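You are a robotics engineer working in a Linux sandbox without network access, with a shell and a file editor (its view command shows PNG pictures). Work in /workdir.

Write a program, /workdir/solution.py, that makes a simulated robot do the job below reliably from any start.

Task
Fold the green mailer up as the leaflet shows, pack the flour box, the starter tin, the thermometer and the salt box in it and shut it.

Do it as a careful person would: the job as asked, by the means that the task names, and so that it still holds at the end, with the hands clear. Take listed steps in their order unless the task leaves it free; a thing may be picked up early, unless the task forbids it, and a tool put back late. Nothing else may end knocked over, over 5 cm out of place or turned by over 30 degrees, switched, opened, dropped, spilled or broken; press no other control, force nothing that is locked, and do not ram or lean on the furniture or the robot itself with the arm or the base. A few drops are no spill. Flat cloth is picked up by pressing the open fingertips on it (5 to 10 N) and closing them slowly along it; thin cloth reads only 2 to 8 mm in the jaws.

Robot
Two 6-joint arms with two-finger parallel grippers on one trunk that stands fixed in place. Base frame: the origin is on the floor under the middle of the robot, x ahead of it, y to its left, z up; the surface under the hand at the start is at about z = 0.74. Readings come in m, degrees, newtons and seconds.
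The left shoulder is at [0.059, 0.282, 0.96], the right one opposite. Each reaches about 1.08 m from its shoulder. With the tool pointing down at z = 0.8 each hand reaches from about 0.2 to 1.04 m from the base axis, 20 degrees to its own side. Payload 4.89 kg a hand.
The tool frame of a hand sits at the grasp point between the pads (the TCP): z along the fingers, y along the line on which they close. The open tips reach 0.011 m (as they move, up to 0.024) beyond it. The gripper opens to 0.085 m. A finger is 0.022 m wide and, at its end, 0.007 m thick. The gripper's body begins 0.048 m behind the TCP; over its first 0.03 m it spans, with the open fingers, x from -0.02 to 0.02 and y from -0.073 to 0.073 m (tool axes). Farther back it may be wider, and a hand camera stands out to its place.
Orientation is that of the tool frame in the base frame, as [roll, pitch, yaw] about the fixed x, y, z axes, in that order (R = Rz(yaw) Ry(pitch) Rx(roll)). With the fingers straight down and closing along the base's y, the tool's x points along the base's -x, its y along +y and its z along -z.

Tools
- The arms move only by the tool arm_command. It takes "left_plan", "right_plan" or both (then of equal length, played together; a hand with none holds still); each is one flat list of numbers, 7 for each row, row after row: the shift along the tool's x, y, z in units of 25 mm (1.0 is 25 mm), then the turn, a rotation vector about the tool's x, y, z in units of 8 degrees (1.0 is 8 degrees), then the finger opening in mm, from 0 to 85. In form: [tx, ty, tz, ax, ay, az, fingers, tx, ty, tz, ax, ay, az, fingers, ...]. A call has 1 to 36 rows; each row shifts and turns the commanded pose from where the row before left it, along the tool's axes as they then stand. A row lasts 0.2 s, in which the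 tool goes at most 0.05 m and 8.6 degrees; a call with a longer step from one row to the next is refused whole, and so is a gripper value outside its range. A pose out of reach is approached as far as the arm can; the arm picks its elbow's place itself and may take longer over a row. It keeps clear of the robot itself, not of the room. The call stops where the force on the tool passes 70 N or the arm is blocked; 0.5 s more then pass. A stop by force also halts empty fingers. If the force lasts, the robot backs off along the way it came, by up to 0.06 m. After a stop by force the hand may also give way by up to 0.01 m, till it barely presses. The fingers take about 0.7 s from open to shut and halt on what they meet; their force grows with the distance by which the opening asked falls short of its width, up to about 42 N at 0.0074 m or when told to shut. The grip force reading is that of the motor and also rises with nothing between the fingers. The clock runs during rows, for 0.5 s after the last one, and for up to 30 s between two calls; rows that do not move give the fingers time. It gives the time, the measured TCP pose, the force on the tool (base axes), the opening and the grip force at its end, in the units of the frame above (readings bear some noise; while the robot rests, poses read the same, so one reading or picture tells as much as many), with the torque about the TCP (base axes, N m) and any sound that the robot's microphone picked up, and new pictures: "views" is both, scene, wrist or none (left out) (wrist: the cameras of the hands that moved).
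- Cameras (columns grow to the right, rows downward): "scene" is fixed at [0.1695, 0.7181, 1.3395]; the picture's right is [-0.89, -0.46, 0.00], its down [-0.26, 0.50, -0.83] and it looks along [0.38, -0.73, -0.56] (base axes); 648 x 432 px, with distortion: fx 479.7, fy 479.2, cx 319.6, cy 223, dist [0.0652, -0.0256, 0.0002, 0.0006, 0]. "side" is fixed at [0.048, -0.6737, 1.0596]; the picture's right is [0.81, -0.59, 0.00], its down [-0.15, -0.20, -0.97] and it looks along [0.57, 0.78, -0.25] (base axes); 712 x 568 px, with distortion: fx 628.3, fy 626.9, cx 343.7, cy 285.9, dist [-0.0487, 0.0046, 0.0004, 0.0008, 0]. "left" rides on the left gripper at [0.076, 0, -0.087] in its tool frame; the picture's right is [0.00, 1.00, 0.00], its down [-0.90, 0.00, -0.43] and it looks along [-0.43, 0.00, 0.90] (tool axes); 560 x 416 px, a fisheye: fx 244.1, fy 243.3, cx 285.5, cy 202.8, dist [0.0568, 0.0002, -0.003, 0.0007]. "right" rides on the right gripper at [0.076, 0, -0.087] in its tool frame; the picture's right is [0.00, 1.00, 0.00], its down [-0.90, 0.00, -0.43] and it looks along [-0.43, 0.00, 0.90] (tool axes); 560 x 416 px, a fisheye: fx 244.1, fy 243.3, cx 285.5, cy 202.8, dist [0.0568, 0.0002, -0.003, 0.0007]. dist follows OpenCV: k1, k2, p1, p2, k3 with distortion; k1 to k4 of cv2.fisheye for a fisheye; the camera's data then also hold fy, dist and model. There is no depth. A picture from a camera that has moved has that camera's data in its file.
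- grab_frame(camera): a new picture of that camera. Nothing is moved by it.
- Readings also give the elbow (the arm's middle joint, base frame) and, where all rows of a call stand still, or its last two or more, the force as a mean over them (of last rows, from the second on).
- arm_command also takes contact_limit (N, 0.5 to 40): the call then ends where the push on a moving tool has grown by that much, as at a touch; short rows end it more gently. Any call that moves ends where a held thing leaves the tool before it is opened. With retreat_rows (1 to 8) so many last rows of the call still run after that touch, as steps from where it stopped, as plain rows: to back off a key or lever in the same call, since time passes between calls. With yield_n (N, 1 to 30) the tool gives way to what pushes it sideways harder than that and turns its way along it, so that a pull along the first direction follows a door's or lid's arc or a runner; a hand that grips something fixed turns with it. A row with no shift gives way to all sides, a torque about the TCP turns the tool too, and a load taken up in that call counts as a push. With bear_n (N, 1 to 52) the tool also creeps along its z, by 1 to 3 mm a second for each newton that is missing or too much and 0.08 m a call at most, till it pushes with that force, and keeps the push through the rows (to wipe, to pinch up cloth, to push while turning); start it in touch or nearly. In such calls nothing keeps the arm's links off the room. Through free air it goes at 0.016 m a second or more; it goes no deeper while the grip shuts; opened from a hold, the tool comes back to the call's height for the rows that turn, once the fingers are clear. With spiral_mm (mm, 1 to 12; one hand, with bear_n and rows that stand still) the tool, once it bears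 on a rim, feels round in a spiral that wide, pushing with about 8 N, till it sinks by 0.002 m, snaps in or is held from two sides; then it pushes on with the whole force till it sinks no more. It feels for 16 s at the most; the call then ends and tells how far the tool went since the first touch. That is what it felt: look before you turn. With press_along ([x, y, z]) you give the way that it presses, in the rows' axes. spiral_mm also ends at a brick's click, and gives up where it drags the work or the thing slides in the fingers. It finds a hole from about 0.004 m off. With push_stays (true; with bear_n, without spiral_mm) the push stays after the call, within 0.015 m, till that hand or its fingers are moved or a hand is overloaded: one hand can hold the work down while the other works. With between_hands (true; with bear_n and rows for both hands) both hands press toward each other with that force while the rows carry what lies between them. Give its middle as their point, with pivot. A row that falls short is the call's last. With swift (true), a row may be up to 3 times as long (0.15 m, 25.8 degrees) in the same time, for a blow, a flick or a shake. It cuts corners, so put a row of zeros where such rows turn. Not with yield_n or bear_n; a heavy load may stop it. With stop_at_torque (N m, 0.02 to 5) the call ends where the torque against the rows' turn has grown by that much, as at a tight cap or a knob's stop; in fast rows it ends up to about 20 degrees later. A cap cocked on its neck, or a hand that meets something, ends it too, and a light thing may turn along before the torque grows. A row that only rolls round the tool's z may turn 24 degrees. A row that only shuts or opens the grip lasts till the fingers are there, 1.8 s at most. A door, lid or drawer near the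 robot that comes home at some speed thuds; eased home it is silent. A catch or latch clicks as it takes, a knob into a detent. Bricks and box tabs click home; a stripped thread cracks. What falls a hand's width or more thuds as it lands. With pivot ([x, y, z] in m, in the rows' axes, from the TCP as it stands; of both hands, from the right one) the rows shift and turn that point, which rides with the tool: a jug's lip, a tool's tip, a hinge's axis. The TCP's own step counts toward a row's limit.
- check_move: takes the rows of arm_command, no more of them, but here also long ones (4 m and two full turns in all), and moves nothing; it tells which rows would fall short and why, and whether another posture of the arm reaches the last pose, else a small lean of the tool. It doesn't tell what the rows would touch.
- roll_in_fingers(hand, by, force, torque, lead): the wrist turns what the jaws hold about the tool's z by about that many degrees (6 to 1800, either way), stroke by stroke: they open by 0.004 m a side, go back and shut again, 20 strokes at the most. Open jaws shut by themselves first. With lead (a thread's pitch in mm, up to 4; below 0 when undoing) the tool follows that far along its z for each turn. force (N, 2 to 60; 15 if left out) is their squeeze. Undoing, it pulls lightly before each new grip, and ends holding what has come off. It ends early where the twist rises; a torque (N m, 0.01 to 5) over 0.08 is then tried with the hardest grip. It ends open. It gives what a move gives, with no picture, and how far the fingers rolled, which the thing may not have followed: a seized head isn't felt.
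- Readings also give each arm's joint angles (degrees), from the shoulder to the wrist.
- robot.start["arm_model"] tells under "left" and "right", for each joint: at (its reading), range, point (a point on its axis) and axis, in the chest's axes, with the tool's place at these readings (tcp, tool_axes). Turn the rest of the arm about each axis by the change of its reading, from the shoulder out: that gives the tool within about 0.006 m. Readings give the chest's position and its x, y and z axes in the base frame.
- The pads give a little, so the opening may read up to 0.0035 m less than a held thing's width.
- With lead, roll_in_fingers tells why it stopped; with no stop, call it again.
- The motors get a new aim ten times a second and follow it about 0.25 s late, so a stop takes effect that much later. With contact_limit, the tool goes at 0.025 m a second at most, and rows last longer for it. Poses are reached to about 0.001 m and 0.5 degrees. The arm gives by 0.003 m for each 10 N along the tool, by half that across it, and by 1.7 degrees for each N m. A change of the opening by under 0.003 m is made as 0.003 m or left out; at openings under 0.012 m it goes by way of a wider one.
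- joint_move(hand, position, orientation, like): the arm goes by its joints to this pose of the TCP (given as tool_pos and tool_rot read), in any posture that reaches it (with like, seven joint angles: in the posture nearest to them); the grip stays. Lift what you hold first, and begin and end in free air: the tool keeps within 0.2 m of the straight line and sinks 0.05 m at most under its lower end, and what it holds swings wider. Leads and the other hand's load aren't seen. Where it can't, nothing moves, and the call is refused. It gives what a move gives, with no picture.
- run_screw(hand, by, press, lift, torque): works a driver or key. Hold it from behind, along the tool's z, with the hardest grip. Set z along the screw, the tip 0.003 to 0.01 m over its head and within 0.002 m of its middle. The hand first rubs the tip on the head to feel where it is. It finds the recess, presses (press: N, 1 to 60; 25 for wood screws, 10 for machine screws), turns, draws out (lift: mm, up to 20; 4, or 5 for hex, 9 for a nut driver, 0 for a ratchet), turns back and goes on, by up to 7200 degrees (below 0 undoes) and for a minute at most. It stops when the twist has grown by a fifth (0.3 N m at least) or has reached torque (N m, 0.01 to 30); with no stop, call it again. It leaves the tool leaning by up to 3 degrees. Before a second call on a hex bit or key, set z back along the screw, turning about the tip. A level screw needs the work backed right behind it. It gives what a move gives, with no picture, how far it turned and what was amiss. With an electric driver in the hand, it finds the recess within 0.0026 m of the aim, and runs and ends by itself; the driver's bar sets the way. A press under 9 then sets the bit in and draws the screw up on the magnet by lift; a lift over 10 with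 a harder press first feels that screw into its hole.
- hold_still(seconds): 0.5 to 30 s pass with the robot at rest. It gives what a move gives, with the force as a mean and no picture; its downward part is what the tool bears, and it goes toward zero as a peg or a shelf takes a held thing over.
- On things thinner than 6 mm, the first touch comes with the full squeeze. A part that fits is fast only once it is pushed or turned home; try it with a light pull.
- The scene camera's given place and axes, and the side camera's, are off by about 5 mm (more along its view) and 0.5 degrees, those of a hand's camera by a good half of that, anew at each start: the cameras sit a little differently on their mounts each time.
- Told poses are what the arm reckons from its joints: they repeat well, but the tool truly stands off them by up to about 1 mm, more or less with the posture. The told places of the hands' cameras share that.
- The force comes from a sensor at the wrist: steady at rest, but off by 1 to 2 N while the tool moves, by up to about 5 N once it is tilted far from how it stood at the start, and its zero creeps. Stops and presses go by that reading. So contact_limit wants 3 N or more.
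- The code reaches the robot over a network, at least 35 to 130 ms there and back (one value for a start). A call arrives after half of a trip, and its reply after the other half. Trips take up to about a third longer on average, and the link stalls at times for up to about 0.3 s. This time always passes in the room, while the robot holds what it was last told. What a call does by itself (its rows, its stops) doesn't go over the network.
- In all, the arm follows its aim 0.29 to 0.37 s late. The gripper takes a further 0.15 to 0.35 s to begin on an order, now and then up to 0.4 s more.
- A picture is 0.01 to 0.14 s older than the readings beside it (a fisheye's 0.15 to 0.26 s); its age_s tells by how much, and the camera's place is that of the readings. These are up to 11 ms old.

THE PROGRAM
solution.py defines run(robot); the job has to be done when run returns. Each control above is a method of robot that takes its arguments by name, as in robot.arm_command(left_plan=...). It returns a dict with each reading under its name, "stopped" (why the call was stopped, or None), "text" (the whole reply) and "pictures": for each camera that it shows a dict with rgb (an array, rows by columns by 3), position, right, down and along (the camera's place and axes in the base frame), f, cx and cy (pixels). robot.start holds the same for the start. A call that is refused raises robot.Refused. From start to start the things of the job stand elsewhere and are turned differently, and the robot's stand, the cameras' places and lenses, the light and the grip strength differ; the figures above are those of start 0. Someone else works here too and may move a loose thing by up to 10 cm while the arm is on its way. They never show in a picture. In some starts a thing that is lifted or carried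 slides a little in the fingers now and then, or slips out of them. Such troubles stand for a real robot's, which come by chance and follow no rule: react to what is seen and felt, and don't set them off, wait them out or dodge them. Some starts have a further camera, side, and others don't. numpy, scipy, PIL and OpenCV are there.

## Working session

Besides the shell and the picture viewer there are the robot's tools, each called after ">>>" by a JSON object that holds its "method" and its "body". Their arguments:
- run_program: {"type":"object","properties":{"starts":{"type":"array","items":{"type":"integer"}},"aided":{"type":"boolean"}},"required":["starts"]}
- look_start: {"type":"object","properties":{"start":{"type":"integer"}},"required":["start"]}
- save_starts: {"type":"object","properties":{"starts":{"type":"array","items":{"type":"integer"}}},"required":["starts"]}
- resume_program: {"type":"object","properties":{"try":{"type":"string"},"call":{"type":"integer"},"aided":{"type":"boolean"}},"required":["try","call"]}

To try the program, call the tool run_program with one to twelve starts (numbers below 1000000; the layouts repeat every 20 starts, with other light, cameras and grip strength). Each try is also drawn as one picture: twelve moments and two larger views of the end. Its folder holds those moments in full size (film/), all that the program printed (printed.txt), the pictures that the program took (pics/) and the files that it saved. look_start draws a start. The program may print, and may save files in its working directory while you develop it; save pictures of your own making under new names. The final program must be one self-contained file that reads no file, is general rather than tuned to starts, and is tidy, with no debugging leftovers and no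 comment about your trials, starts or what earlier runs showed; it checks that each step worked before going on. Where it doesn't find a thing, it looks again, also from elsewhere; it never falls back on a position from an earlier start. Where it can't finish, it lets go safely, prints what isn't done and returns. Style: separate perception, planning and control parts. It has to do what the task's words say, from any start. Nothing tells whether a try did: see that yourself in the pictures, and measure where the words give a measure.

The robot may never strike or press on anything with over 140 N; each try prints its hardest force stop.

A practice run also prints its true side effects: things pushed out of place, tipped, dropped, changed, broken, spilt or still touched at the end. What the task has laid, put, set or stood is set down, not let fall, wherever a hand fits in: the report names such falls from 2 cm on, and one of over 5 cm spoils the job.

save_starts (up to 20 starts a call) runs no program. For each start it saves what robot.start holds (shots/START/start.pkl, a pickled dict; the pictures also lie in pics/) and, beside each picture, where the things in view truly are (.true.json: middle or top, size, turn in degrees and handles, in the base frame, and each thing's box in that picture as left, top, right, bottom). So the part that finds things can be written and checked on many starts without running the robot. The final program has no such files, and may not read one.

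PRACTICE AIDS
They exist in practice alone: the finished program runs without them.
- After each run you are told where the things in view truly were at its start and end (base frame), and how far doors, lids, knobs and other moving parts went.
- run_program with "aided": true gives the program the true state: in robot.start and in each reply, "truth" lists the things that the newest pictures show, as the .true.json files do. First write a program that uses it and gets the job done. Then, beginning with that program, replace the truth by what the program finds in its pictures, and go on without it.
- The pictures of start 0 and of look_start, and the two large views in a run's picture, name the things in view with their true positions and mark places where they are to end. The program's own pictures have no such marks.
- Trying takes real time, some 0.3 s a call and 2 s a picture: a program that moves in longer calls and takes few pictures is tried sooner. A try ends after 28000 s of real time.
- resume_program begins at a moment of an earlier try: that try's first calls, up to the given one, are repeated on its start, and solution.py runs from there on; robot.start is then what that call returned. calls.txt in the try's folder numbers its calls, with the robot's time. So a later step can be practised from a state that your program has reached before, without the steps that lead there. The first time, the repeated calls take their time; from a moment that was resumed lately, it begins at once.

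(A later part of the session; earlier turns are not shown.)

```bash
cd /workdir && ls && cat src/geo.py
```

```text
dev
mk
old
pics
runs
shots
solution.py
src
start0
tmp
"""Folds the green mailer, packs the four things in it and shuts it.

Lengths are in millimetres and angles in degrees. A pose is (TCP, rotation, opening). A side is 1 (left) or -1 (right).
The mailer's frame has its origin on the table under the middle of the base, x toward the lid and z up.
"""
from collections import Counter, namedtuple

import cv2
import numpy as np
from scipy.spatial.transform import Rotation

HAND = {1: 'left', -1: 'right'}
UP = np.array([0.0, 0.0, 1.0])
TABLE = 740.0


# ---------------------------------------------------------------- geometry

def V(*values):
    return np.array(values, float)


def unit(v):
    return np.asarray(v, float) / np.linalg.norm(v)


def sin(degrees):
    return np.sin(np.radians(degrees))


def cos(degrees):
    return np.cos(np.radians(degrees))


def turn(*vector):
    """Rotation matrix of a rotation vector in degrees."""
    return cv2.Rodrigues(np.radians(V(*vector)))[0]


def attitude(spin=0, lean_x=0, lean_y=0):
    """Fingers down, spun about the vertical, then with the wrist leaning toward +x and +y."""
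    return turn(-lean_y, lean_x, 0) @ turn(0, 0, spin) @ np.diag([-1.0, 1.0, -1.0])


def tip_length(gap):
    """How far the fingertips reach beyond the TCP at this opening."""
    return np.sqrt(57.5 ** 2 - (gap / 2 - 6) ** 2) - 33


def tip_at(point, R, gap, x=0, y=0):
    """Pose (TCP, rotation, opening) that puts the point (x, y) of the fingertips' plane at `point`."""
    return np.asarray(point, float) - R @ V(x, y, tip_length(gap)), R, gap


def shifted(pose, x=0, y=0, z=0):
    return pose[0] + V(x, y, z), pose[1], pose[2]


def backed(pose, distance):
    """The pose drawn back along the fingers."""
    return pose[0] - pose[1][:, 2] * distance, pose[1], pose[2]


def opened(pose, gap):
    return pose[0], pose[1], gap


def outline_points(polygon, spacing):
    polygon = np.asarray(polygon, float)
    return np.vstack([np.linspace(a, b, int(np.linalg.norm(b - a) / spacing) + 2)[:-1]
                      for a, b in zip(polygon, np.roll(polygon, -1, 0))])


def finger_parts(gap, side):
    """Surface points of one finger, of its outer link and of its inner link, in the tool frame."""
    g, z = gap / 2, tip_length(gap)
    knuckle = np.interp(gap, [0, 85], [61, 73])
    parts = [(11, 1.5, [(g, z), (g + 7, z), (g + 7, z - 6), (g + 14, z - 12), (g + 14, z - 37), (g, z - 37)]),
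             (14, 4, [(g, z - 37), (g + 14, z - 30), (g + 31, z - 48), (knuckle, -62), (knuckle - 5, -80), (35, -85)]),
             (19, 4, [(g + 2, z - 42), (g + 12, z - 42), (19, -77), (7, -77)])]
    return [np.vstack([np.c_[np.full(len(p), x), side * p[:, 0], p[:, 1]] for x in (-half, 0, half)])
            for half, spacing, polygon in parts for p in [outline_points(polygon, spacing)]]


def finger_points(gap, sides=(1, -1)):
    return np.vstack([part for side in sides for part in finger_parts(gap, side)])


def body_points():
    """Surface points of the gripper's body, the wrist and the camera in the tool frame."""
    ring = np.array([(cos(a), sin(a)) for a in range(0, 360, 15)])
    shells = [(28, -66), (38, -78)] + [(40, z) for z in range(-90, -150, -12)] + [(45, z) for z in range(-150, -300, -15)]
    camera = [(x, y, z) for x in (45, 70, 95) for y in (-22, 0, 22) for z in (-80, -100, -120)]
    plug = [(-65, y, z) for y in (-15, 15) for z in (-75, -105)]
    palm = [(x, y, -48) for x in (-20, 20) for y in (-26, 0, 26)]
    return np.vstack([np.c_[r * ring, np.full(len(ring), z)] for r, z in shells] + [camera, plug, palm])


BODY = body_points()


def hand_points(pose):
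    p, R, gap = pose
    return p + np.vstack([finger_points(gap), BODY]) @ R.T


CARD = 3.0


def mailer_panels():
    """name: (parent, point of the crease, direction away from the crease, outline), as the blank lies flat."""
    def box(x0, x1, y0, y1):
        return [(x0, y0), (x1, y0), (x1, y1), (x0, y1)]
    notch = [(-112.5 + 11.5 * sin(a), 11.5 * cos(a)) for a in range(0, 181, 30)]
    tuck = [(217.5, 79.5)] + [(247.5 + 21.5 * sin(a), 58 + 21.5 * cos(a)) for a in range(0, 91, 15)]
    ear = [(58, 92), (58, 137.5), (62, 141.5), (94.5, 141.5), (108.5, 117.5), (110.2, 92)]
    wing = [(115, 82.5), (116.3, 92), (119.5, 99), (127, 109), (137.5, 118.5), (160, 133), (193.5, 133), (212, 82.5)]
    panels = {
        'base': (None, (-54.3, 0), (1, 0), box(-54.3, 54.3, -94, 94)),
        'front': ('base', (-54.3, 0), (-1, 0), [(-54.3, -92), (-54.3, 92), (-112.5, 92)] + notch + [(-112.5, -92)]),
        'back': ('base', (54.3, 0), (1, 0), box(54.3, 112.5, -92, 92)),
        'lid': ('back', (112.5, 0), (1, 0), box(112.5, 217.5, -84.5, 84.5)),
        'tuck': ('lid', (217.5, 0), (1, 0), tuck + [(x, -y) for x, y in tuck[::-1]])}
    for side, tag in HAND.items():
        for name, parent, y, outline in (
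                ('front ear', 'front', 92, [(-x, y) for x, y in ear]),
                ('back ear', 'back', 92, ear),
                ('wing', 'lid', 82.5, wing),
                ('outer', 'base', 94, box(-55.8, 55.8, 94, 152.7)),
                ('top', tag + ' outer', 151.2, box(-51.5, 51.5, 151.2, 158.7)),
                ('inner', tag + ' top', 158.7, [(-51.3, 158.7), (51.3, 158.7), (48.7, 216), (-48.7, 216)])):
            panels[f'{tag} {name}'] = (parent, (0, side * y), (0, side), [(a, side * b) for a, b in outline])
    return panels


PANELS = mailer_panels()
BUILT = {'front': 90, 'back': 90, **{f'{tag} {name}': 90 for tag in HAND.values()
                                     for name in ('front ear', 'back ear', 'outer', 'top', 'inner')}}

# `place` is (y, height) in the mailer; `tilt` leans the hand away from the side wall while it sets the thing down.
Item = namedtuple('Item', 'name colour length width height round place tilt')
ITEMS = (Item('flour box', 'blue', 70, 46, 17, False, (33, 0), 7),
         Item('starter tin', 'white', 51, 51, 18, True, (36, 17), 4),
         Item('thermometer', 'red', 48, 48, 17, False, (-32, 0), 7),
         Item('salt box', 'white', 55, 38, 17, False, (-32, 17), 0))


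def panel_frames(angles):
    """For each panel, the (R, t) that takes a point of the flat blank to its place in the mailer's frame."""
    frames = {None: (np.eye(3), np.zeros(3))}
    for name, (parent, crease, away, _) in PANELS.items():
        R, t = frames[parent]
        if angles.get(name):
            fold, crease = turn(*(V(away[1], -away[0], 0) * angles[name])), V(*crease, CARD / 2)
            R, t = R @ fold, t + R @ (crease - fold @ crease)
        frames[name] = R, t
    return frames


def on_panel(name, angles, flat):
    R, t = panel_frames(angles)[name]
    return np.asarray(flat, float) @ R.T + t


def within(polygon, points):
    """Which of the 2-D points lie inside the polygon."""
    a = np.asarray(polygon, float)
    b = np.roll(a, -1, 0)
    x, y = points[:, :1], points[:, 1:2]
    crossing = (a[:, 1] > y) != (b[:, 1] > y)
    return (crossing & (x < a[:, 0] + (y - a[:, 1]) * (b[:, 0] - a[:, 0]) / (b[:, 1] - a[:, 1] + 1e-9))).sum(1) % 2 == 1


def behind(names, angles, spot, R, gap=0, side=0, extra=0):
    """Pose in which a finger (side 0: both), aimed at this spot of the flat blank, just touches the panels' outside."""
    names = [names] if isinstance(names, str) else names
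    Q, t = panel_frames(angles)[names[0]]
    pose = tip_at(Q @ V(*spot, 0) + t, R, gap, y=side * (gap / 2 + 3.5))
    fingers = finger_points(gap, (side,) if side else (1, -1))
    flat = (pose[0] + fingers @ R.T - t) @ Q
    depth = flat[np.any([within(PANELS[name][3], flat) for name in names], 0), 2]
    return pose[0] - Q[:, 2] * ((depth.max() if len(depth) else 0) - extra), R, gap
```

```bash
cd /workdir && cat src/see.py
```

```text
# ---------------------------------------------------------------- perception

class Mailer:
    """Where the mailer is taken to be, and how far each crease is folded."""

    def __init__(self, x, y, yaw):
        self.place = {'x': x, 'y': y, 'z': TABLE, 'yaw': yaw}
        self.angles = dict.fromkeys(PANELS, 0.0)

    @property
    def origin(self):
        return V(self.place['x'], self.place['y'], self.place['z'])

    @property
    def axes(self):
        return turn(0, 0, self.place['yaw'])

    def to_base(self, pose):
        return self.origin + self.axes @ pose[0], self.axes @ pose[1], pose[2]

    def from_base(self, pose):
        return (pose[0] - self.origin) @ self.axes, self.axes.T @ pose[1], pose[2]

    def frames(self):
        """Rotations and shifts, panel by panel, from the flat blank to the base frame."""
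        frames, axes = panel_frames(self.angles), self.axes
        return (axes @ np.array([frames[name][0] for name in PANELS]),
                self.origin + np.array([frames[name][1] for name in PANELS]) @ axes.T)

    def carry(self, panels, flat):
        """Base-frame places of points of the flat blank, each on the panel with that index."""
        R, t = self.frames()
        return np.einsum('nij,nj->ni', R[panels], flat) + t[panels]


def border_table():
    """Points round all panels: the panel's index, the point, and the way along the border."""
    borders = [outline_points(outline, 5) for *_, outline in PANELS.values()]
    along = np.vstack([np.roll(border, -1, 0) - border for border in borders])
    panels = np.concatenate([np.full(len(border), i) for i, border in enumerate(borders)])
    return panels, np.vstack(borders), along


BORDER = border_table()


class Eye:
    """What has been learnt of one hand's camera: the table's colour in it, and how far its mount is off."""

    def __init__(self, picture):
        pixels = picture['rgb'][20:220, 120:440].reshape(-1, 3).astype(float)
        wood = (pixels[:, 0] > pixels[:, 1]) & (pixels[:, 1] > 1.08 * pixels[:, 2])
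        self.table_colour = np.median(pixels[wood] if wood.any() else pixels, 0)
        self.error = np.zeros(6)


class View:
    """One picture of a hand's camera, with colours measured against the table's."""

    def __init__(self, picture, eye, pose):
        self.eye, self.picture = eye, picture
        self.position = np.asarray(picture['position'], float) * 1000
        self.axes = np.array([picture['right'], picture['down'], picture['along']], float)
        self.colour = (cv2.GaussianBlur(picture['rgb'].astype(np.float32), (0, 0), 0.7) + 3) / np.float32(eye.table_colour + 3)
        self.open = self.unhidden(pose)
        green_over_red, blue_over_green = hues(self.colour)
        self.green = (green_over_red > 0.3) & (blue_over_green < 0.22)
        self.vote = np.where(self.green, 1, -1) * self.open

    def unhidden(self, pose):
        """Pixels that lie in the lens's circle and are not covered by the camera's own hand."""
        p, R, gap = pose
        mask = np.zeros(self.colour.shape[:2], np.uint8)
        cv2.circle(mask, (round(self.picture['cx']), round(self.picture['cy'])), 272, 1, -1)
        parts = [part for side in HAND for part in finger_parts(gap, side)] + [BODY[np.hypot(*BODY[:, :2].T) < 39]]
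        for part in parts:
            cv2.fillConvexPoly(mask, cv2.convexHull(np.int32(self.project(p + part @ R.T))), 0)
        return cv2.erode(mask, np.ones((13, 13), np.uint8), borderValue=0) > 0

    def project(self, points):
        error, picture = self.eye.error, self.picture
        local = ((points - self.position) @ self.axes.T - error[:3]) @ turn(*error[3:])
        radius = np.hypot(local[..., 0], local[..., 1]) + 1e-9
        angle = np.minimum(np.arctan2(radius, local[..., 2]), 1.7)
        bent = angle * np.polyval([*picture['dist'][::-1], 1], angle ** 2)
        return local[..., :2] * (bent / radius)[..., None] * (picture['f'], picture['fy']) + (picture['cx'], picture['cy'])

    def visible_border(self, mailer):
        """The border points on those faces of the panels that are turned to the camera."""
        panels, points, _ = BORDER
        R, t = mailer.frames()
        inner_face = np.einsum('ni,ni->n', self.position - t, R[:, :, 2]) > CARD / 2
        return np.c_[points, CARD * inner_face[panels]]

    def cover(self, mailer):
        """The pixels that the mailer would fill."""
        panels = BORDER[0]
        pixels = np.int32(16 * self.project(mailer.carry(panels, self.visible_border(mailer))))
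        mask = np.zeros(self.colour.shape[:2], np.uint8)
        for i in range(len(PANELS)):
            cv2.fillPoly(mask, [pixels[panels == i]], 1, shift=4)
        return mask

    def from_above(self, centre, span, step=1.0):
        """Colours and visibility of a level square round a point; columns run along x, rows along y."""
        offsets = np.arange(-span, span + 1, step)
        pixels = self.project(centre + np.dstack([*np.meshgrid(offsets, offsets), np.zeros((len(offsets),) * 2)]))
        return sample(self.colour, pixels), sample(self.open, pixels) > 0.99


def hues(colour):
    """How much greener than red, and bluer than green, a colour is than the table's."""
    logs = np.log(np.maximum(colour, 1e-3))
    return logs[..., 1] - logs[..., 0], logs[..., 2] - logs[..., 1]


def sample(image, pixels):
    """Interpolated values of the image at a 2-D array of pixels; zero outside it."""
    return cv2.remap(np.float32(image), np.float32(pixels), None, cv2.INTER_LINEAR)


def silhouette_edges(view, mailer, reach):
    """Matches points of the mailer's silhouette with the nearest end of the green across it.

    Gives their panels, places on the blank, normals in the picture and matched pixels, and how many were sought.
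    """
    panels, _, along = BORDER
    flat = view.visible_border(mailer) + np.c_[along / 2, np.zeros(len(along))]
    pixels = view.project(mailer.carry(panels, flat))
    tangent = view.project(mailer.carry(panels, flat + np.c_[along / 10, np.zeros(len(along))])) - pixels
    normal = tangent[:, ::-1] * (1, -1) / (np.linalg.norm(tangent, axis=1, keepdims=True) + 1e-9)

    def across(image, distances):
        return sample(image, pixels[:, None] + normal[:, None] * np.asarray(distances, float)[:, None])

    covered = across(view.cover(mailer), (-5, -2.5, 2.5, 5))
    balance = covered @ (1, 1, -1, -1)
    normal *= np.where(balance < 0, -1, 1)[:, None]
    sought = (np.abs(balance) > 1.9) & (across(view.open, (-3, 0, 3)).min(1) > 0.99)
    distances = np.arange(-reach - 3, reach + 3.1, 0.5)
    greenness = across(view.colour[..., 1] - view.colour[..., 0], distances)
    green, clear = across(view.green, distances) > 0.5, across(view.open, distances) > 0.99
    fall = greenness[:, :-2] - greenness[:, 2:]
    before, peak, after = fall[:, 4:-6], fall[:, 5:-5], fall[:, 6:-4]
    edge = (peak > before) & (peak >= after) & (peak > 0.012) & green[:, 1:-11] & ~green[:, 11:-1] & clear[:, 11:-1]
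    nearest = np.argmax(edge * peak / (1 + np.abs(distances[6:-6]) / 3), 1)
    rows = np.flatnonzero(sought & edge.any(1))
    before, peak, after = (values[rows, nearest[rows]] for values in (before, peak, after))
    offset = distances[6:-6][nearest[rows]] + 0.25 * (after - before) / (2 * peak - before - after)
    return panels[rows], flat[rows], normal[rows], pixels[rows] + normal[rows] * offset[:, None], sought.sum()


def fit(views, mailer, creases=(), cameras=False, reaches=(16, 10, 6, 4, 3, 3)):
    """Moves the mailer's place, these creases and perhaps the cameras' mounts till its silhouette fits the views.

    Gives the share of the silhouette that then lies on an edge of the green.
    """
    unknowns = [(mailer.place, 'x', 30), (mailer.place, 'y', 30), (mailer.place, 'yaw', 15)]
    unknowns += [(mailer.angles, name, 6) for name in creases]
    if cameras:
        unknowns += [(mailer.place, 'z', 1.5)]
        unknowns += [(eye.error, i, 2.5 if i < 3 else 0.3) for eye in {view.eye for view in views} for i in range(6)]
    spread = np.array([sigma for *_, sigma in unknowns])
    moved = np.zeros(len(unknowns))
    for reach in reaches:
        edges = [silhouette_edges(view, mailer, reach) for view in views]

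        def misses():
            return np.concatenate([np.sum((view.project(mailer.carry(panels, flat)) - pixels) * normal, 1)
                                   for view, (panels, flat, normal, pixels, _) in zip(views, edges)])

        miss, slopes = misses(), []
        for holder, key, _ in unknowns:
            holder[key] += 0.05
            slopes.append((misses() - miss) / 0.05)
            holder[key] -= 0.05
        slopes, step = np.array(slopes).T, np.zeros(len(unknowns))
        for _ in range(5):
            weighted = slopes.T / (1 + ((miss + slopes @ step) / (reach / 5)) ** 2)
            step = -np.linalg.solve(weighted @ slopes + np.diag(spread ** -2.0), weighted @ miss + moved / spread ** 2)
        for (holder, key, _), change in zip(unknowns, step):
            holder[key] += change
        moved += step
    return np.sum(np.abs(misses()) < 1.5) / max(sum(edge[-1] for edge in edges), 30)


def search(views, mailer, span, swing):
    """Puts the mailer, folded as it is, where most of it falls on green, within this distance and turn of its place."""
    panels, points, _ = BORDER
    middles = np.array([points[panels == i].mean(0) for i in range(len(PANELS))])
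    inner = np.c_[0.85 * points + 0.15 * middles[panels], np.full(len(points), CARD / 2)]
    shape = ((mailer.carry(panels, inner) - mailer.origin) @ mailer.axes)[::7]
    votes = [cv2.GaussianBlur(np.float32(view.vote), (0, 0), 3) for view in views]
    for span, swing, steps in ((span, swing, round(span / 9) + 1), (18, 7, 7)):
        offsets = np.linspace(-span, span, steps)
        places = mailer.origin + np.array([(x, y, 0) for x in offsets for y in offsets])
        yaws = mailer.place['yaw'] + np.linspace(-swing, swing, max(round(swing / 4), 5))
        scores = [sum(sample(vote, view.project(places[:, None] + shape @ turn(0, 0, yaw).T)).sum(1)
                      for view, vote in zip(views, votes)) for yaw in yaws]
        best_yaw, best_place = np.unravel_index(np.argmax(scores), np.shape(scores))
        mailer.place.update(x=places[best_place, 0], y=places[best_place, 1], yaw=yaws[best_yaw])


def agreement(views, mailer):
    """Green pixels less other pixels in the area that the mailer would fill."""
    return sum(np.sum(view.vote * view.cover(mailer)) for view in views)


def scan(views, mailer, crease, choices):
    """Gives the crease the angle that agrees best with the views, leaning to the one that is expected."""
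    expected, scores = mailer.angles[crease], []
    choices = [expected, *choices]
    for angle in choices:
        mailer.angles[crease] = angle
        scores.append(agreement(views, mailer) - 2 * abs(angle - expected))
    mailer.angles[crease] = choices[int(np.argmax(scores))]


Sighting = namedtuple('Sighting', 'centre yaw')


def item_mask(colour, item):
    green_over_red, blue_over_green = hues(colour)
    if item.colour == 'blue':
        return (green_over_red > 0.25) & (blue_over_green > 0.36)
    if item.colour == 'red':
        return green_over_red < -0.3
    table = cv2.medianBlur(np.uint8(np.clip(colour[..., 2] * 100, 0, 255)), 121) / 100
    return (colour[..., 2] > 1.2 * table) & (blue_over_green > 0.05) & (np.abs(green_over_red - 0.05) < 0.25)


def find_item(view, item, around, span):
    """Where the top of the item lies within this distance of a point at the top's height, or None."""
    colour, seen = view.from_above(around, span + 60)
    mask = cv2.morphologyEx(np.uint8(item_mask(colour, item) & seen), cv2.MORPH_CLOSE, np.ones((5, 5), np.uint8))
    best, least = None, 12
    for contour in cv2.findContours(mask, cv2.RETR_EXTERNAL, cv2.CHAIN_APPROX_SIMPLE)[0]:
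        hull = cv2.convexHull(contour).astype(np.float32)
        if not 0.5 < cv2.contourArea(hull) / (item.length * item.width) < 2:
            continue
        corner = around[:2] - span - 60
        if item.colour != 'white':
            sides = (view.position[:2] - corner - hull.mean((0, 1))) * item.height / (view.position[2] - around[2])
            hull = cv2.intersectConvexConvex(hull, hull - np.float32(sides))[1]
        if hull is None:
            continue
        middle, (length, width), yaw = cv2.minAreaRect(hull)
        if length < width:
            length, width, yaw = width, length, yaw + 90
        filled = cv2.contourArea(hull) / max(length * width, 1)
        misfit = abs(length - item.length) + abs(width - item.width) + 35 * abs(filled - (0.8 if item.round else 0.94))
        if misfit < least and np.abs(corner + middle - around[:2]).max() <= span:
            best, least = Sighting(V(*(corner + middle), around[2] - item.height), yaw), misfit
    return best


def clutter(view, points):
    """The share of these points, taken level with the things' tops, at which the view doesn't show bare table."""
    green_over_red, blue_over_green = hues(sample(view.colour, view.project(points)[None]))
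    return np.mean((np.abs(green_over_red) > 0.15) | (np.abs(blue_over_green) > 0.1))
```

```bash
cd /workdir && cat dev/steps.py
```

```text
DEBUG=0
def park(b,sides=(1,-1)):
    b.go({HAND[s]:[up(b.aim(HAND[s]),max(0,150-b.aim(HAND[s])[0][2])),(V(-30,s*250,200),att(),b.grip[HAND[s]])] for s in sides})
def hold(b,h,P,depth=13.5):
    b.go({h:[up(P,90),up(P,10)]})
    b.go({h:up(P,-8)},contact_limit=4)
    z=b.pose(h)[0][2]
    b.go({h:(V(P[0][0],P[0][1],z-depth)+b.Z.T@V(-.15*depth,0,0),P[1],P[2])},step=2); b.brief(h,f'hold dz={z-P[0][2]:.1f}')
def unhold(b,h,dz=90):
    P=b.aim(h); b.go({h:up(P,12)},step=4); b.go({h:up(P,dz)})
class Flap:
    """edge: flat point on the free edge where the second finger bears; bends: share of elastic bend per crease"""
    def __init__(f,panel,crease,edge,out,spread,bends,push,lean):
        f.panel=panel; f.crease=crease; f.edge=V(*edge,0); f.out=V(*out,0); f.spread=V(*spread,0); f.bends=bends; f.push=push; f.lean=lean
    def angles(f,a): return {f.crease:a,**{k:v*min(a/14,1) for k,v in f.bends.items()}}
    def at(f,a):
        R,t=panel_frame(f.panel,f.angles(a)); d=R@f.out
        return R@f.edge+t,np.degrees(np.arctan2(d[2],d@f.out))
def front_flap(s): return Flap('front','front',(-112.5,32*s),(-1,0),(0,-64*s),{},11,30)
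def lid_flap(s): return Flap('tuck','back',(220,79.5*s),(0,s),(30,0),{'lid':9},4.5,40)
def side_flap(s): n=HAND[s]; return Flap(n+' inner',n+' outer',(-32,217.5*s),(0,s),(64,0),{n+' top':7,n+' inner':7},5,30)
def tips(f,spin,point,finger,yaw,roll,lean=0,height=0):
    """pose with the outer corner of the first (+1) or second (-1) finger at point, height above its tip;
    the first finger leads by yaw mm and is higher by roll mm"""
    D=np.linalg.norm(f.spread); u=f.spread/D; R0=att(spin)
    R=turn(*(np.cross(u,-f.out)*np.degrees(yaw/D)))@turn(*(np.cross(u,UP)*np.degrees(np.arcsin(roll/D))))@att(spin,*(f.out[:2]*lean))
    P=at(point,R,D-14,x=11*np.sign(R0[:,0]@-f.out),y=finger*D/2*np.sign(R0[:,1]@u))
    return P[0]+R[:,2]*height,R,P[2]
def touch_table(b,h,f,spin):
    P=tips(f,spin,f.edge+f.out*7,-1,0,0)
    b.go({h:[up(P,70),up(P,8)]}); b.go({h:up(P,-6)},contact_limit=4)
    b.dz[h]=b.pose(h)[0][2]-P[0][2]; print('  dz',round(b.dz[h],2),b.force(h))
    b.go({h:up(P,8)})
def scoop(b,h,f,spin,top,rise=8.5):
    dz=b.dz[h]; yaw=np.linalg.norm(f.spread)*.03+2; A0=f.edge+f.spread
    K=lambda e:tips(f,spin,A0+f.out*e+UP*(dz-.7),1,yaw,-1.2)
    b.go({h:[up(K(7),70),up(K(7),8)]}); b.go({h:K(7)},step=4); b.rest(); F0=b.force(h); b.brief(h,'down')
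    e=-f.push/2.5
    for i in range(6):
        b.go({h:K(e)},step=3)
        N=(b.force(h)-F0)@f.out
        if N>f.push-.7: break
        e-=max((f.push+.2-N)/2,.7)
    b.brief(h,f'edge e={e:.1f} N={N:.1f}')
    cp=f.push/2.3; sh=e+cp
    A=np.arange(0,80,.25); Ez=[f.at(a)[0][2] for a in A]; ang=lambda z:np.interp(z,Ez,A)
    def first(z):
        R,t=panel_frame(f.panel,f.angles(ang(z))); return R@A0+t+f.out*e+UP*dz
    lift=first(rise)[2]-dz-.8
    W=[tips(f,spin,first(z),1,yaw,first(z)[2]-dz-.8) for z in np.linspace(0,rise,5)[1:]]+[tips(f,spin,first(rise),1,0,lift)]
    m0=rise-.8
    def arc(a):
        E,t=f.at(a); z=E[2] if a<60 else 200
        th=np.interp(z,[rise,rise+20],[0,f.lean]); m=np.interp(z,[25,60],[m0,12]); n=max(t,90-th); k=np.interp(z,[rise+8,rise+24],[1,0])
        way=lambda t:f.out*cos(t)+UP*sin(t)
        return tips(f,spin,E+f.out*sh+UP*dz-m*(way(n)-way(90-th))-np.interp(t+th,[50,90],[cp,0])*way(t),-1,-yaw*k,lift*k,th,m)
    W+=[arc(ang(rise))]; W2=[arc(ang(z)) for z in np.linspace(rise,min(40,f.at(top)[0][2]),10)[1:]]
    if DEBUG:
        for w in (W[:1],W[1:2],W[2:4],W[4:5],W[5:],W2[:3],W2[3:6]):
            b.go({h:w}); b.rest(); print('   F',b.force(h)-F0,'err',b.pose(h)[0]-b.aim(h)[0],end=''); b.see('',('scene',))
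    else: b.go({h:W+W2}); b.brief(h,'40mm')
    if top>ang(40)+1: b.go({h:[arc(a) for a in np.linspace(ang(40),top,int((top-ang(40))/4)+2)[1:]]}); b.brief(h,'top')
    return arc
def back_off(P,d): return (P[0]-P[1][:,2]*d,P[1],P[2])
def side_hold(b,s,x,y,gap,lean=25,lx=0): hold(b,HAND[s],at(V(x,y*s,3),att(-90*s,0,s*lean),gap,x=11))
def front1(b,s=1,top=75):
    A,B=HAND[s],HAND[-s]; f=front_flap(s)
    touch_table(b,B,f,0)
    hold(b,A,at(V(12,0,3),att(0,22),85,x=-11))
    arc=scoop(b,B,f,0,top)
    b.go({B:[arc(a) for a in np.arange(top,39,-10)]}); P=b.aim(B); b.go({B:[shifted(P,-15,0,10),shifted(P,-30,-s*40,90),(V(-60,-s*250,200),att(),P[2])]})
    unhold(b,A); park(b); b.see('front1',frame=True)
def lid(b,s=1,top=95):
    B,A=HAND[s],HAND[-s]; f=lid_flap(s)
    touch_table(b,B,f,-90*s)
    hold(b,A,at(V(-10,-35*s,3),att(0,-15),85,x=11))
    arc=scoop(b,B,f,-90*s,top); b.see('up',('side',))
    b.go({B:[arc(a) for a in np.arange(top,44,-8)]}); P=b.aim(B); b.go({B:[shifted(P,0,40*s,20),shifted(P,-60,120*s,60)]})
    unhold(b,A); park(b); b.see('lid',frame=True)
def lifted(P,zmin=3):
    low=hand_points(P)[:,2].min()
    return back_off(P,max(0,zmin-low)/-P[1][2,2])
def back_path(s,a0=38,top=152):
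    def P(a,r):
        R=att(-90*s,np.interp(a,[70,110,125,150],[0,20,15,5]),s*np.interp(a,[70,115],[50,12]))
        flex=np.interp(r,[58,200],[0,9])*min(max(a-a0,0)/40,1)
        A={'back':a,'lid':flex}
        return behind('back' if r<58 else ['lid','tuck',HAND[s]+' wing'],A,(54.3+r,s*np.interp(a,[80,115],[56,0])),R,0,extra=1.5*(r<100)),A
    W=[P(a,198) for a in np.arange(a0-12,116,6)]+[P(np.interp(r,[48,198],[128,116]),r) for r in np.arange(183,47,-15)]
    return W,lambda a:P(a,48)
def back(b,s=1,top=152):
    A,B=HAND[s],HAND[-s]
    press(b,B,at(V(0,-185*s,3),att(90*s,0,-30*s),76,x=11),11,120)
    W,P=back_path(s); W=[w[0] for w in W]
    b.go({A:[shifted(W[0],-60,130*s,100),shifted(W[0],0,80*s,0),W[0]]}); b.see('ready',('side',))
    b.go({A:W[:15]}); b.brief(A,'116'); b.see('116',('side',))
    b.go({A:W[15:]}); b.brief(A,'128'); b.see('128',('side',))
    for a in (140,148,156,164,172):
        b.go({A:[P(a-4)[0],P(a)[0]]}); b.rest(1); b.brief(A,str(a)); b.see('over',('side',))
        if np.linalg.norm(b.force(A))>28: break
    b.go({A:[P(k)[0] for k in np.arange(a,124,-8)]})
    Q=b.aim(A); b.go({A:[(Q[0]+V(45,0,15),att(-90*s,25,40*s),0),(Q[0]+V(75,70*s,30),att(-90*s,25,45*s),0),(Q[0]+V(75,150*s,60),att(-90*s,0,30*s),0),(V(-30,s*250,200),att(),0)]})
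    b.see('back')
def front_path(s):
    def P(a): return lifted(behind('front',{'front':a},(-54.3-46,-20*s),att(0,np.interp(a,[20,90,150],[-35,-25,-15]),10*s),0,extra=1.5*(a>100))),{'front':a,'back':77}
    return P
def front2(b,s=1,a0=26):
    A=HAND[s]; P=front_path(s)
    Q=shifted(P(a0-8)[0],-10)
    b.go({A:[up(Q,100),Q]})
    b.go({A:[P(a)[0] for a in np.arange(a0-8,136,6)]}); b.brief(A,'132'); b.see('132',('side',))
    for a in (140,148,156,164,172):
        b.go({A:[P(a-4)[0],P(a)[0]]}); b.rest(1); b.brief(A,str(a)); b.see('over',('side',))
        if np.linalg.norm(b.force(A))>28: break
    b.rest(15)
    b.go({A:[P(k)[0] for k in np.arange(a,69,-10)]}); b.go({A:shifted(b.aim(A),-20,20*s,90)}); b.see('front2')
def ear_path(s,w):
    k=1 if w=='back' else -1; n=f'{HAND[s]} {w} ear'
    def P(e):
        A={'front':90,'back':90,n:e}
        if k>0: A[w]=np.interp(e,[30,130],[92,80])
        R=att(0,np.interp(e,[-40,0,100],[10,0,-12]) if k>0 else np.interp(e,[-40,0,100],[-20,-10,0]),s*(48 if k>0 else 25))
        return behind(n,A,(k*80,s*np.interp(e,[30,100],[128,124])),R,0),A
    return P
def ears(b,s=1,top=155):
    A=HAND[s]
    for w,k in (('back',1),('front',-1)):
        P=ear_path(s,w); Q=P(-65)[0]
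        b.go({A:[shifted(Q,15*k,90*s,110),shifted(Q,15*k,70*s,15),shifted(Q,15*k,0,0),Q]})
        b.go({A:[P(e)[0] for e in np.arange(-65,top+.1,10)]}); b.brief(A,w); b.see('over',('scene',))
        b.go({A:[P(e)[0] for e in np.arange(top,69,-12)]}); b.go({A:back_off(shifted(b.aim(A),0,5*s),100)}); b.see(w+' ear',('scene',))
def grip_pose(s,gap,roll=0):
    p,R,_=at(V(-54.3,-35*s,34),att(90*s,0,-32*s),0)
    T=turn(s*roll,0,0); c=V(0,-94*s,0)
    return c+T@(p-c),T@R,gap
def pinch(b,s=1):
    B=HAND[-s]; P=grip_pose(s,44)
    b.go({B:[back_off(P,130),back_off(P,50),P]}); b.go({B:[grip_pose(s,0)]*6}); b.brief(B,'pinch'); b.see('pinched',frame=True)
def unpinch(b,s=1):
    B=HAND[-s]; p,R,_=b.aim(B)
    b.go({B:[(p,R,36)]*5}); b.go({B:back_off((p,R,36),110)})
def side_path(s):
    h=HAND[s]; n=h+' inner'
    def P(h1,h2,h3,r,lean=0,gap=42):
        A={'front':90,'back':90,h+' front ear':90,h+' back ear':90,h+' outer':h1,h+' top':h2,n:h3}
        return behind(n,A,(-8,s*(158.7+r)),att(0,-8,s*lean),gap,side=-s),A
    rise=[P(a,7,7,40,np.interp(a,[35,85],[60,0]),np.interp(a,[60,85],[0,42])) for a in np.arange(20,90.1,5)]
    wrap=[P(91,a,12,np.interp(a,[20,78],[42,36])) for a in np.arange(14,79,8)]
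    G=lambda gap,z,off=1:at(V(-8,s*(95.5+off-gap/2),z),att(0,-8),gap)
    return rise,wrap,G
def side(b,s=1):
    A,B=HAND[s],HAND[-s]; rise,wrap,G=side_path(s)
    U=at(V(-8,192*s,31),att(0,-8,60*s),0)
    b.go({B:[grip_pose(s,0,r) for r in (5,10,14)],A:[shifted(U,0,40*s,100),shifted(U,0,60*s,0)]}); b.brief(B,'rolled'); b.see('rolled')
    b.go({A:U}); b.go({B:[grip_pose(s,0,r) for r in (10,5,0)]}); b.brief(B,'down'); b.see('down')
    b.go({A:[w[0] for w in rise]}); b.brief(A,'90'); b.see('90')
    b.go({A:[w[0] for w in wrap]}); b.brief(A,'flat'); b.see('flat')
    b.go({A:[G(42,58),G(42,28)]},step=5); b.brief(A,'45'); b.see('45')
    W=[]
    for g,z in ((34,23),(26,20),(18,18)): W+=[G(g,z)]*3
    b.go({A:W}); b.brief(A,'18'); b.see('18')
    P=G(10.5,18,0); b.go({A:[P]*2+[(P[0],P[1],0)]*5}); b.brief(A,'shut'); b.see('shut')
    P=(P[0],P[1],0); b.go({A:up(P,-8)},step=2); b.brief(A,'-8'); b.see('-8')
    b.go({A:up(P,-18)},step=2); b.brief(A,'-18'); b.see('-18')
    b.go({A:[(P[0]+V(0,0,-10),P[1],0)]+[(P[0]+V(0,0,-10),P[1],30)]*4}); b.go({A:back_off((P[0],P[1],30),60)}); b.see('hooked')
    P=at(V(0,90*s,60),att(0,-8),0,x=11)
    b.go({A:[up(P,20)]*4+[up(P,6)]}); b.go({A:up(P,-11)},step=2); b.brief(A,'top'); b.go({A:up(P,80)}); b.see('side')
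def press(b,h,P,depth=6,above=60):
    b.go({h:[up(P,above),up(P,15)]}); b.go({h:(P[0]+V(0,0,-depth)+b.Z.T@V(-.15*depth,0,0),P[1],P[2])},step=3); b.brief(h,'press')
def seesaw(b,s=1,top=82,tilt=22):
    A,B=HAND[s],HAND[-s]
    R=att(90*s,-13); k=np.sign(R[0,1])
    W=[at(on_panel('front',{'front':a},(-94.3,-30*s,3)),R,85,y=-k*49.5) for a in np.arange(48,-1,-8)]
    RA=att(-90*s,0,50*s)
    U=at(V(232,60*s,42),RA,0)
    b.go({B:[up(W[0],80),up(W[0],5)],A:[shifted(U,-60,130*s,120),shifted(U,0,90*s,0)]})
    b.go({B:W+[up(W[-1],-3),up(W[-1],-6)]}); b.brief(B,'flat'); b.see('seesaw',('side',))
    P=lambda a:behind(['tuck','lid',A+' wing'],{'base':tilt,'back':a,'lid':9*min(a/14,1)},(252,s*56),RA)
    W2=[P(a) for a in np.arange(0,top+.1,5)]
    b.go({A:[shifted(U,0,45*s,-6),U]}); b.brief(A,'under'); b.see('under',('side',))
    b.go({A:W2}); b.brief(A,'top'); b.brief(B,'top'); b.see('top')
    b.go({A:W2[::-1][:9:2]}); Q=b.aim(A); b.go({A:[shifted(Q,10,30*s,0),shifted(Q,0,120*s,20)]})
    b.go({B:[up(W[-1],-3)]+W[::-1]+[up(W[0],80)]})
    park(b); b.see('lid',frame=True)
BUILT={'front':90,'back':90,**{f'{h} {n}':90 for h in HANDS for n in ('front ear','back ear','outer','top','inner')}}
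def wing_path(s):
    n=HAND[s]+' wing'
    def P(w):
        A={**BUILT,'lid':9*cos(w)*np.clip(w/15,0,1),n:w}
        return behind(n,A,(112.5+52,s*(82.5+39)),att(0,np.interp(w,[0,100],[0,-12]),48*s),0),A
    return P
def wing(b,s=1,top=140):
    A=HAND[s]; P=wing_path(s); Q=P(-15)[0]
    b.go({A:[shifted(Q,10,90*s,70),shifted(Q,10,50*s,0),Q]})
    b.go({A:[P(w)[0] for w in np.arange(-15,top+.1,5)[1::2]]}); b.brief(A,'wing'); b.rest(12); b.see('over')
    b.go({A:[P(w)[0] for w in np.arange(top,59,-12)]}); b.go({A:back_off(shifted(b.aim(A),0,5*s),80)}); b.see('wing')
def rim_pose(s): return at(V(-17,s*95.5,60.2),att(-90*s,0,20*s),43,x=-3.5)
def chain(x,z):
    """lid and tuck angles that put the tuck's edge at (x,z)"""
    v=V(54.3-x,z-59.7); r=np.linalg.norm(v); T=np.degrees(np.arccos((r*r-105**2-51.5**2)/(2*105*51.5)))
    return {'lid':90-np.degrees(np.arctan2(v[1],v[0])+np.arctan2(51.5*sin(T),105+51.5*cos(T))),'tuck':T}
def shut_path(s,y=15):
    W={**BUILT,'left wing':85,'right wing':85}
    k=np.sign(att(-90*s)[0,1]); fr=-k
    def face(L,T,d,lean,gap=85):
        A={**W,'lid':L,'tuck':T}; return behind('tuck',A,(217.5+d,y*s),att(-90*s,lean),gap,side=fr),A
    down=[face(L,5*np.clip(L/14,0,1),np.interp(L,[60,82],[25,38]),np.interp(L,[10,70],[8,-25])) for L in np.arange(-8,85,6)]
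    def over(rho):
        T=np.degrees(np.arccos((111.6**2-105**2-rho**2)/(2*105*rho)))
        return 90-np.degrees(np.arctan2(rho*sin(T),105+rho*cos(T))),T
    fold=[face(*over(rho),d,lean) for rho,d,lean in ((6.8,40,-27),(7.5,40,-30),(8.7,40,-33),(10.5,42,-36),(13,44,-38),(17,47,-40),(22,49,-40))]
    def edge(x,z,lean,m,gap):
        R=att(-90*s,lean); A={**W,**chain(x,z)}
        return at(V(x-1.5,y*s,z)+R[:,2]*m,R,gap,y=fr*gap/2),A
    lift=[edge(*p) for p in ((-70,42,-40,7,85),(-68,54,-36,9,85),(-66,66,-32,10,85),(-62,78,-28,11,80),(-54,79,-25,11,75),(-43,77,-25,11,70))]
    def close(gap): return at(V(-46,y*s,66),att(-90*s,-25),gap,y=fr*gap/2)
    return down,fold,lift,close
def shut(b,s=1):
    A,B=HAND[s],HAND[-s]; down,fold,lift,close=shut_path(s)
    press(b,B,rim_pose(-s),11,70)
    Q=down[0][0]
    b.go({A:[shifted(Q,0,60*s,70),shifted(Q,0,0,50),Q]})
    b.go({A:[w[0] for w in down[:8]]}); b.brief(A,'34'); b.see('34')
    b.go({A:[w[0] for w in down[8:]]}); b.brief(A,'82'); b.see('82')
    b.go({A:[w[0] for w in fold]},step=6); b.brief(A,'fold'); b.see('fold')
    b.go({A:[w[0] for w in lift[:2]]},step=6); b.brief(A,'edge'); b.see('edge')
    b.go({A:[w[0] for w in lift[2:4]]},step=6); b.brief(A,'lift'); b.see('lift')
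    b.go({A:[w[0] for w in lift[4:]]+[lift[-1][0]]*2},step=6); b.brief(A,'in'); b.see('in')
    b.go({A:[close(g) for g in (64,58,52,46,40,34,34,34)]}); b.brief(A,'closed'); b.see('closed')
    P=at(V(-38,15*s,61.2),att(-90*s,-10),34)
    b.go({A:[up(close(34),25),up(P,35)]}); b.see('free')
    b.go({A:up(P,-6)},step=4); b.brief(A,'home'); b.see('home')
    b.go({A:[up(P,5),up(P,90)]}); b.see('off')
    unhold(b,B); park(b); b.see('end')
ITEMS=[('flour box',46,17,33,0,7),('starter tin',51,18,36,17,4),('thermometer',48,17,-32,0,7),('salt box',38,17,-32,17,0)]
def pack(b):
    for name,w,ht,y,z,ly in ITEMS:
        b.see('look'); t=b.truth[name]; c=b.Z.T@(V(*t['centre'])*1000-b.o); s=1 if y>0 else -1; h=HAND[s]
        yaw=t['yaw']-np.degrees(np.arctan2(b.Z[1,0],b.Z[0,0])); per={'starter tin':1e-3,'thermometer':90}.get(name,180); yaw=(yaw+per/2)%per-per/2
        R=turn(0,0,yaw)@att(0,-14); P=at(V(c[0],c[1],6),R,w); P=(P[0],R,w+22)
        b.go({h:[up(P,90),up(P,30),P]}); P=(P[0],R,w-5); b.go({h:[P]*5}); b.brief(h,'grip'); F0=b.force(h)
        b.go({h:up(P,100)}); b.rest(); print('  weight',b.force(h)-F0, b.last[h+'_gripper_force'])
        Q=at(V(0,y,3+z+6+w/2*sin(ly)),turn(s*ly,0,0)@att(0,-14),w); Q=(Q[0],Q[1],w-5)
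        b.go({h:[(V(P[0][0],s*max(abs(P[0][1]),260),110),R,w-5),(V(-10,s*260,110),Q[1],w-5),up(Q,80-z),up(Q,8)]}); b.go({h:up(Q,-5)},contact_limit=3); print('  dz',b.pose(h)[0]-Q[0],b.force(h))
        Q=b.aim(h); Q=(Q[0],Q[1],w+5); b.go({h:[Q]*5}); b.go({h:up(Q,90)}); b.go({h:(V(-30,s*260,140),att(),Q[2])})
    b.see('packed',frame=True)
    for name,*_ in ITEMS:
        t=b.truth.get(name)
        if t: print(name,b.Z.T@(V(*t['centre'])*1000-b.o),t['yaw'],t['tilt'])
def bear(b,h,P,force):
    b.go({h:[up(P,70),up(P,4)]})
    b.call('arm_command',**{h+'_plan':[0,0,0,0,0,0,P[2]]*6},bear_n=force,push_stays=True,press_along=list(b.cmd[h][1].T@-UP))
    b.cmd[h]=b.world(h); b.staying=h; b.brief(h,'bear')
def shut(b,s=1):
    A,B=HAND[s],HAND[-s]; down,fold,lift,close=shut_path(s)
    bear(b,B,rim_pose(-s),25)
    Q=down[0][0]
    def step(W,tag,**k):
        b.go({A:W},**k); b.brief(A,tag); print('      hold',b.force(B)); b.see(tag)
        if np.linalg.norm(b.force(A))>15: raise Fail('force')
    b.go({A:[shifted(Q,0,60*s,70),shifted(Q,0,0,50),Q]})
    step([w[0] for w in down[:8]],'34')
    for k in (8,10,12,14): step([w[0] for w in down[k:k+2]],str(k*6-2))
    step([w[0] for w in fold],'fold',step=6)
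    step([w[0] for w in lift[:2]],'edge',step=6)
    step([w[0] for w in lift[2:4]],'lift',step=6)
    step([w[0] for w in lift[4:]]+[lift[-1][0]]*2,'in',step=6)
    step([close(g) for g in (64,58,52,46,40,34,34,34)],'closed')
    P=at(V(-38,15*s,61.2),att(-90*s,-10),34)
    step([up(close(34),25),up(P,35)],'free')
    b.go({A:up(P,-6)},contact_limit=10); b.brief(A,'home'); print('      hold',b.force(B)); b.see('home')
    b.go({A:[up(P,5),up(P,90)]}); b.see('off')
    unhold(b,B); park(b); b.see('end')
def shut_path(s,y=8,gap=30):
    W={**BUILT,'left wing':98,'right wing':98}
    def face(L,T,d,lean,extra=0):
        A={**W,'lid':L,'tuck':T}; return behind('tuck',A,(217.5+d,y*s),att(0,lean),gap,extra=extra),A
    down=[face(L,3*np.clip(L/14,0,1),np.interp(L,[64,86],[30,46]),np.interp(L,[10,50],[15,0])) for L in np.arange(-10,87,6)]
    def edge(x,z,lean,m=14,give=1.5):
        R=att(0,lean); return at(V(x-1.5+give,y*s,z)+R[:,2]*m,R,gap,x=-11),{**W,**chain(x,z)}
    plough=[edge(*p) for p in ((-88,32,0),(-84,44,0),(-77,57,0),(-67,70,-3),(-56,80,-6),(-40,84,-14))]
    tuck=[(at(V(x,y*s,z),att(0,l),gap,x=-11),W) for x,z,l in ((-60,143,-35),(-65,120,-35),(-62,103,-33),(-55,97,-30),(-47,96,-27),(-39.5,95,-25),(-33.5,92,-25),(-36.5,83,-22),(-38.5,74,-20),(-40.5,66.5,-18))]
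    return down,plough,tuck
def shut(b,s=1):
    A,B=HAND[s],HAND[-s]; down,plough,tuck=shut_path(s)
    bear(b,B,rim_pose(-s),32)
    Q=down[0][0]
    def step(W,tag,**k):
        b.go({A:W},**k); b.brief(A,tag); b.see(tag,('scene',))
        if np.linalg.norm(b.force(A))>15: raise Fail('force')
    b.go({A:[(V(-30,s*250,280),att(),16),shifted(Q,0,60*s,70),shifted(Q,0,0,50),Q]})
    step([w[0] for w in down],'86')
    step([plough[0][0]],'past',step=6)
    step([w[0] for w in plough[1:3]],'plough',step=6)
    step([w[0] for w in plough[3:]],'plough2',step=6)
    step([shifted(plough[-1][0],-25,0,5),shifted(plough[-1][0],-50,0,30),shifted(plough[-1][0],-50,0,75)],'free',step=10)
    step([up(tuck[0][0],15)]+[w[0] for w in tuck[:4]],'76',step=6)
    step([w[0] for w in tuck[4:7]],'111',step=6)
    step([w[0] for w in tuck[7:]],'in',step=6)
    P=at(V(-36,8*s,61.2),att(0,-10),30,x=11)
    step([shifted(tuck[-1][0],-12,0,3),shifted(tuck[-1][0],-12,0,55),up(P,55)],'free')
    step([up(P,20),up(P,-4)],'home',step=6); b.rest(10)
    b.go({A:[up(P,5),up(P,90)]}); b.see('off')
    unhold(b,B); park(b); b.see('end'); b.rest(20); b.see('later')
```

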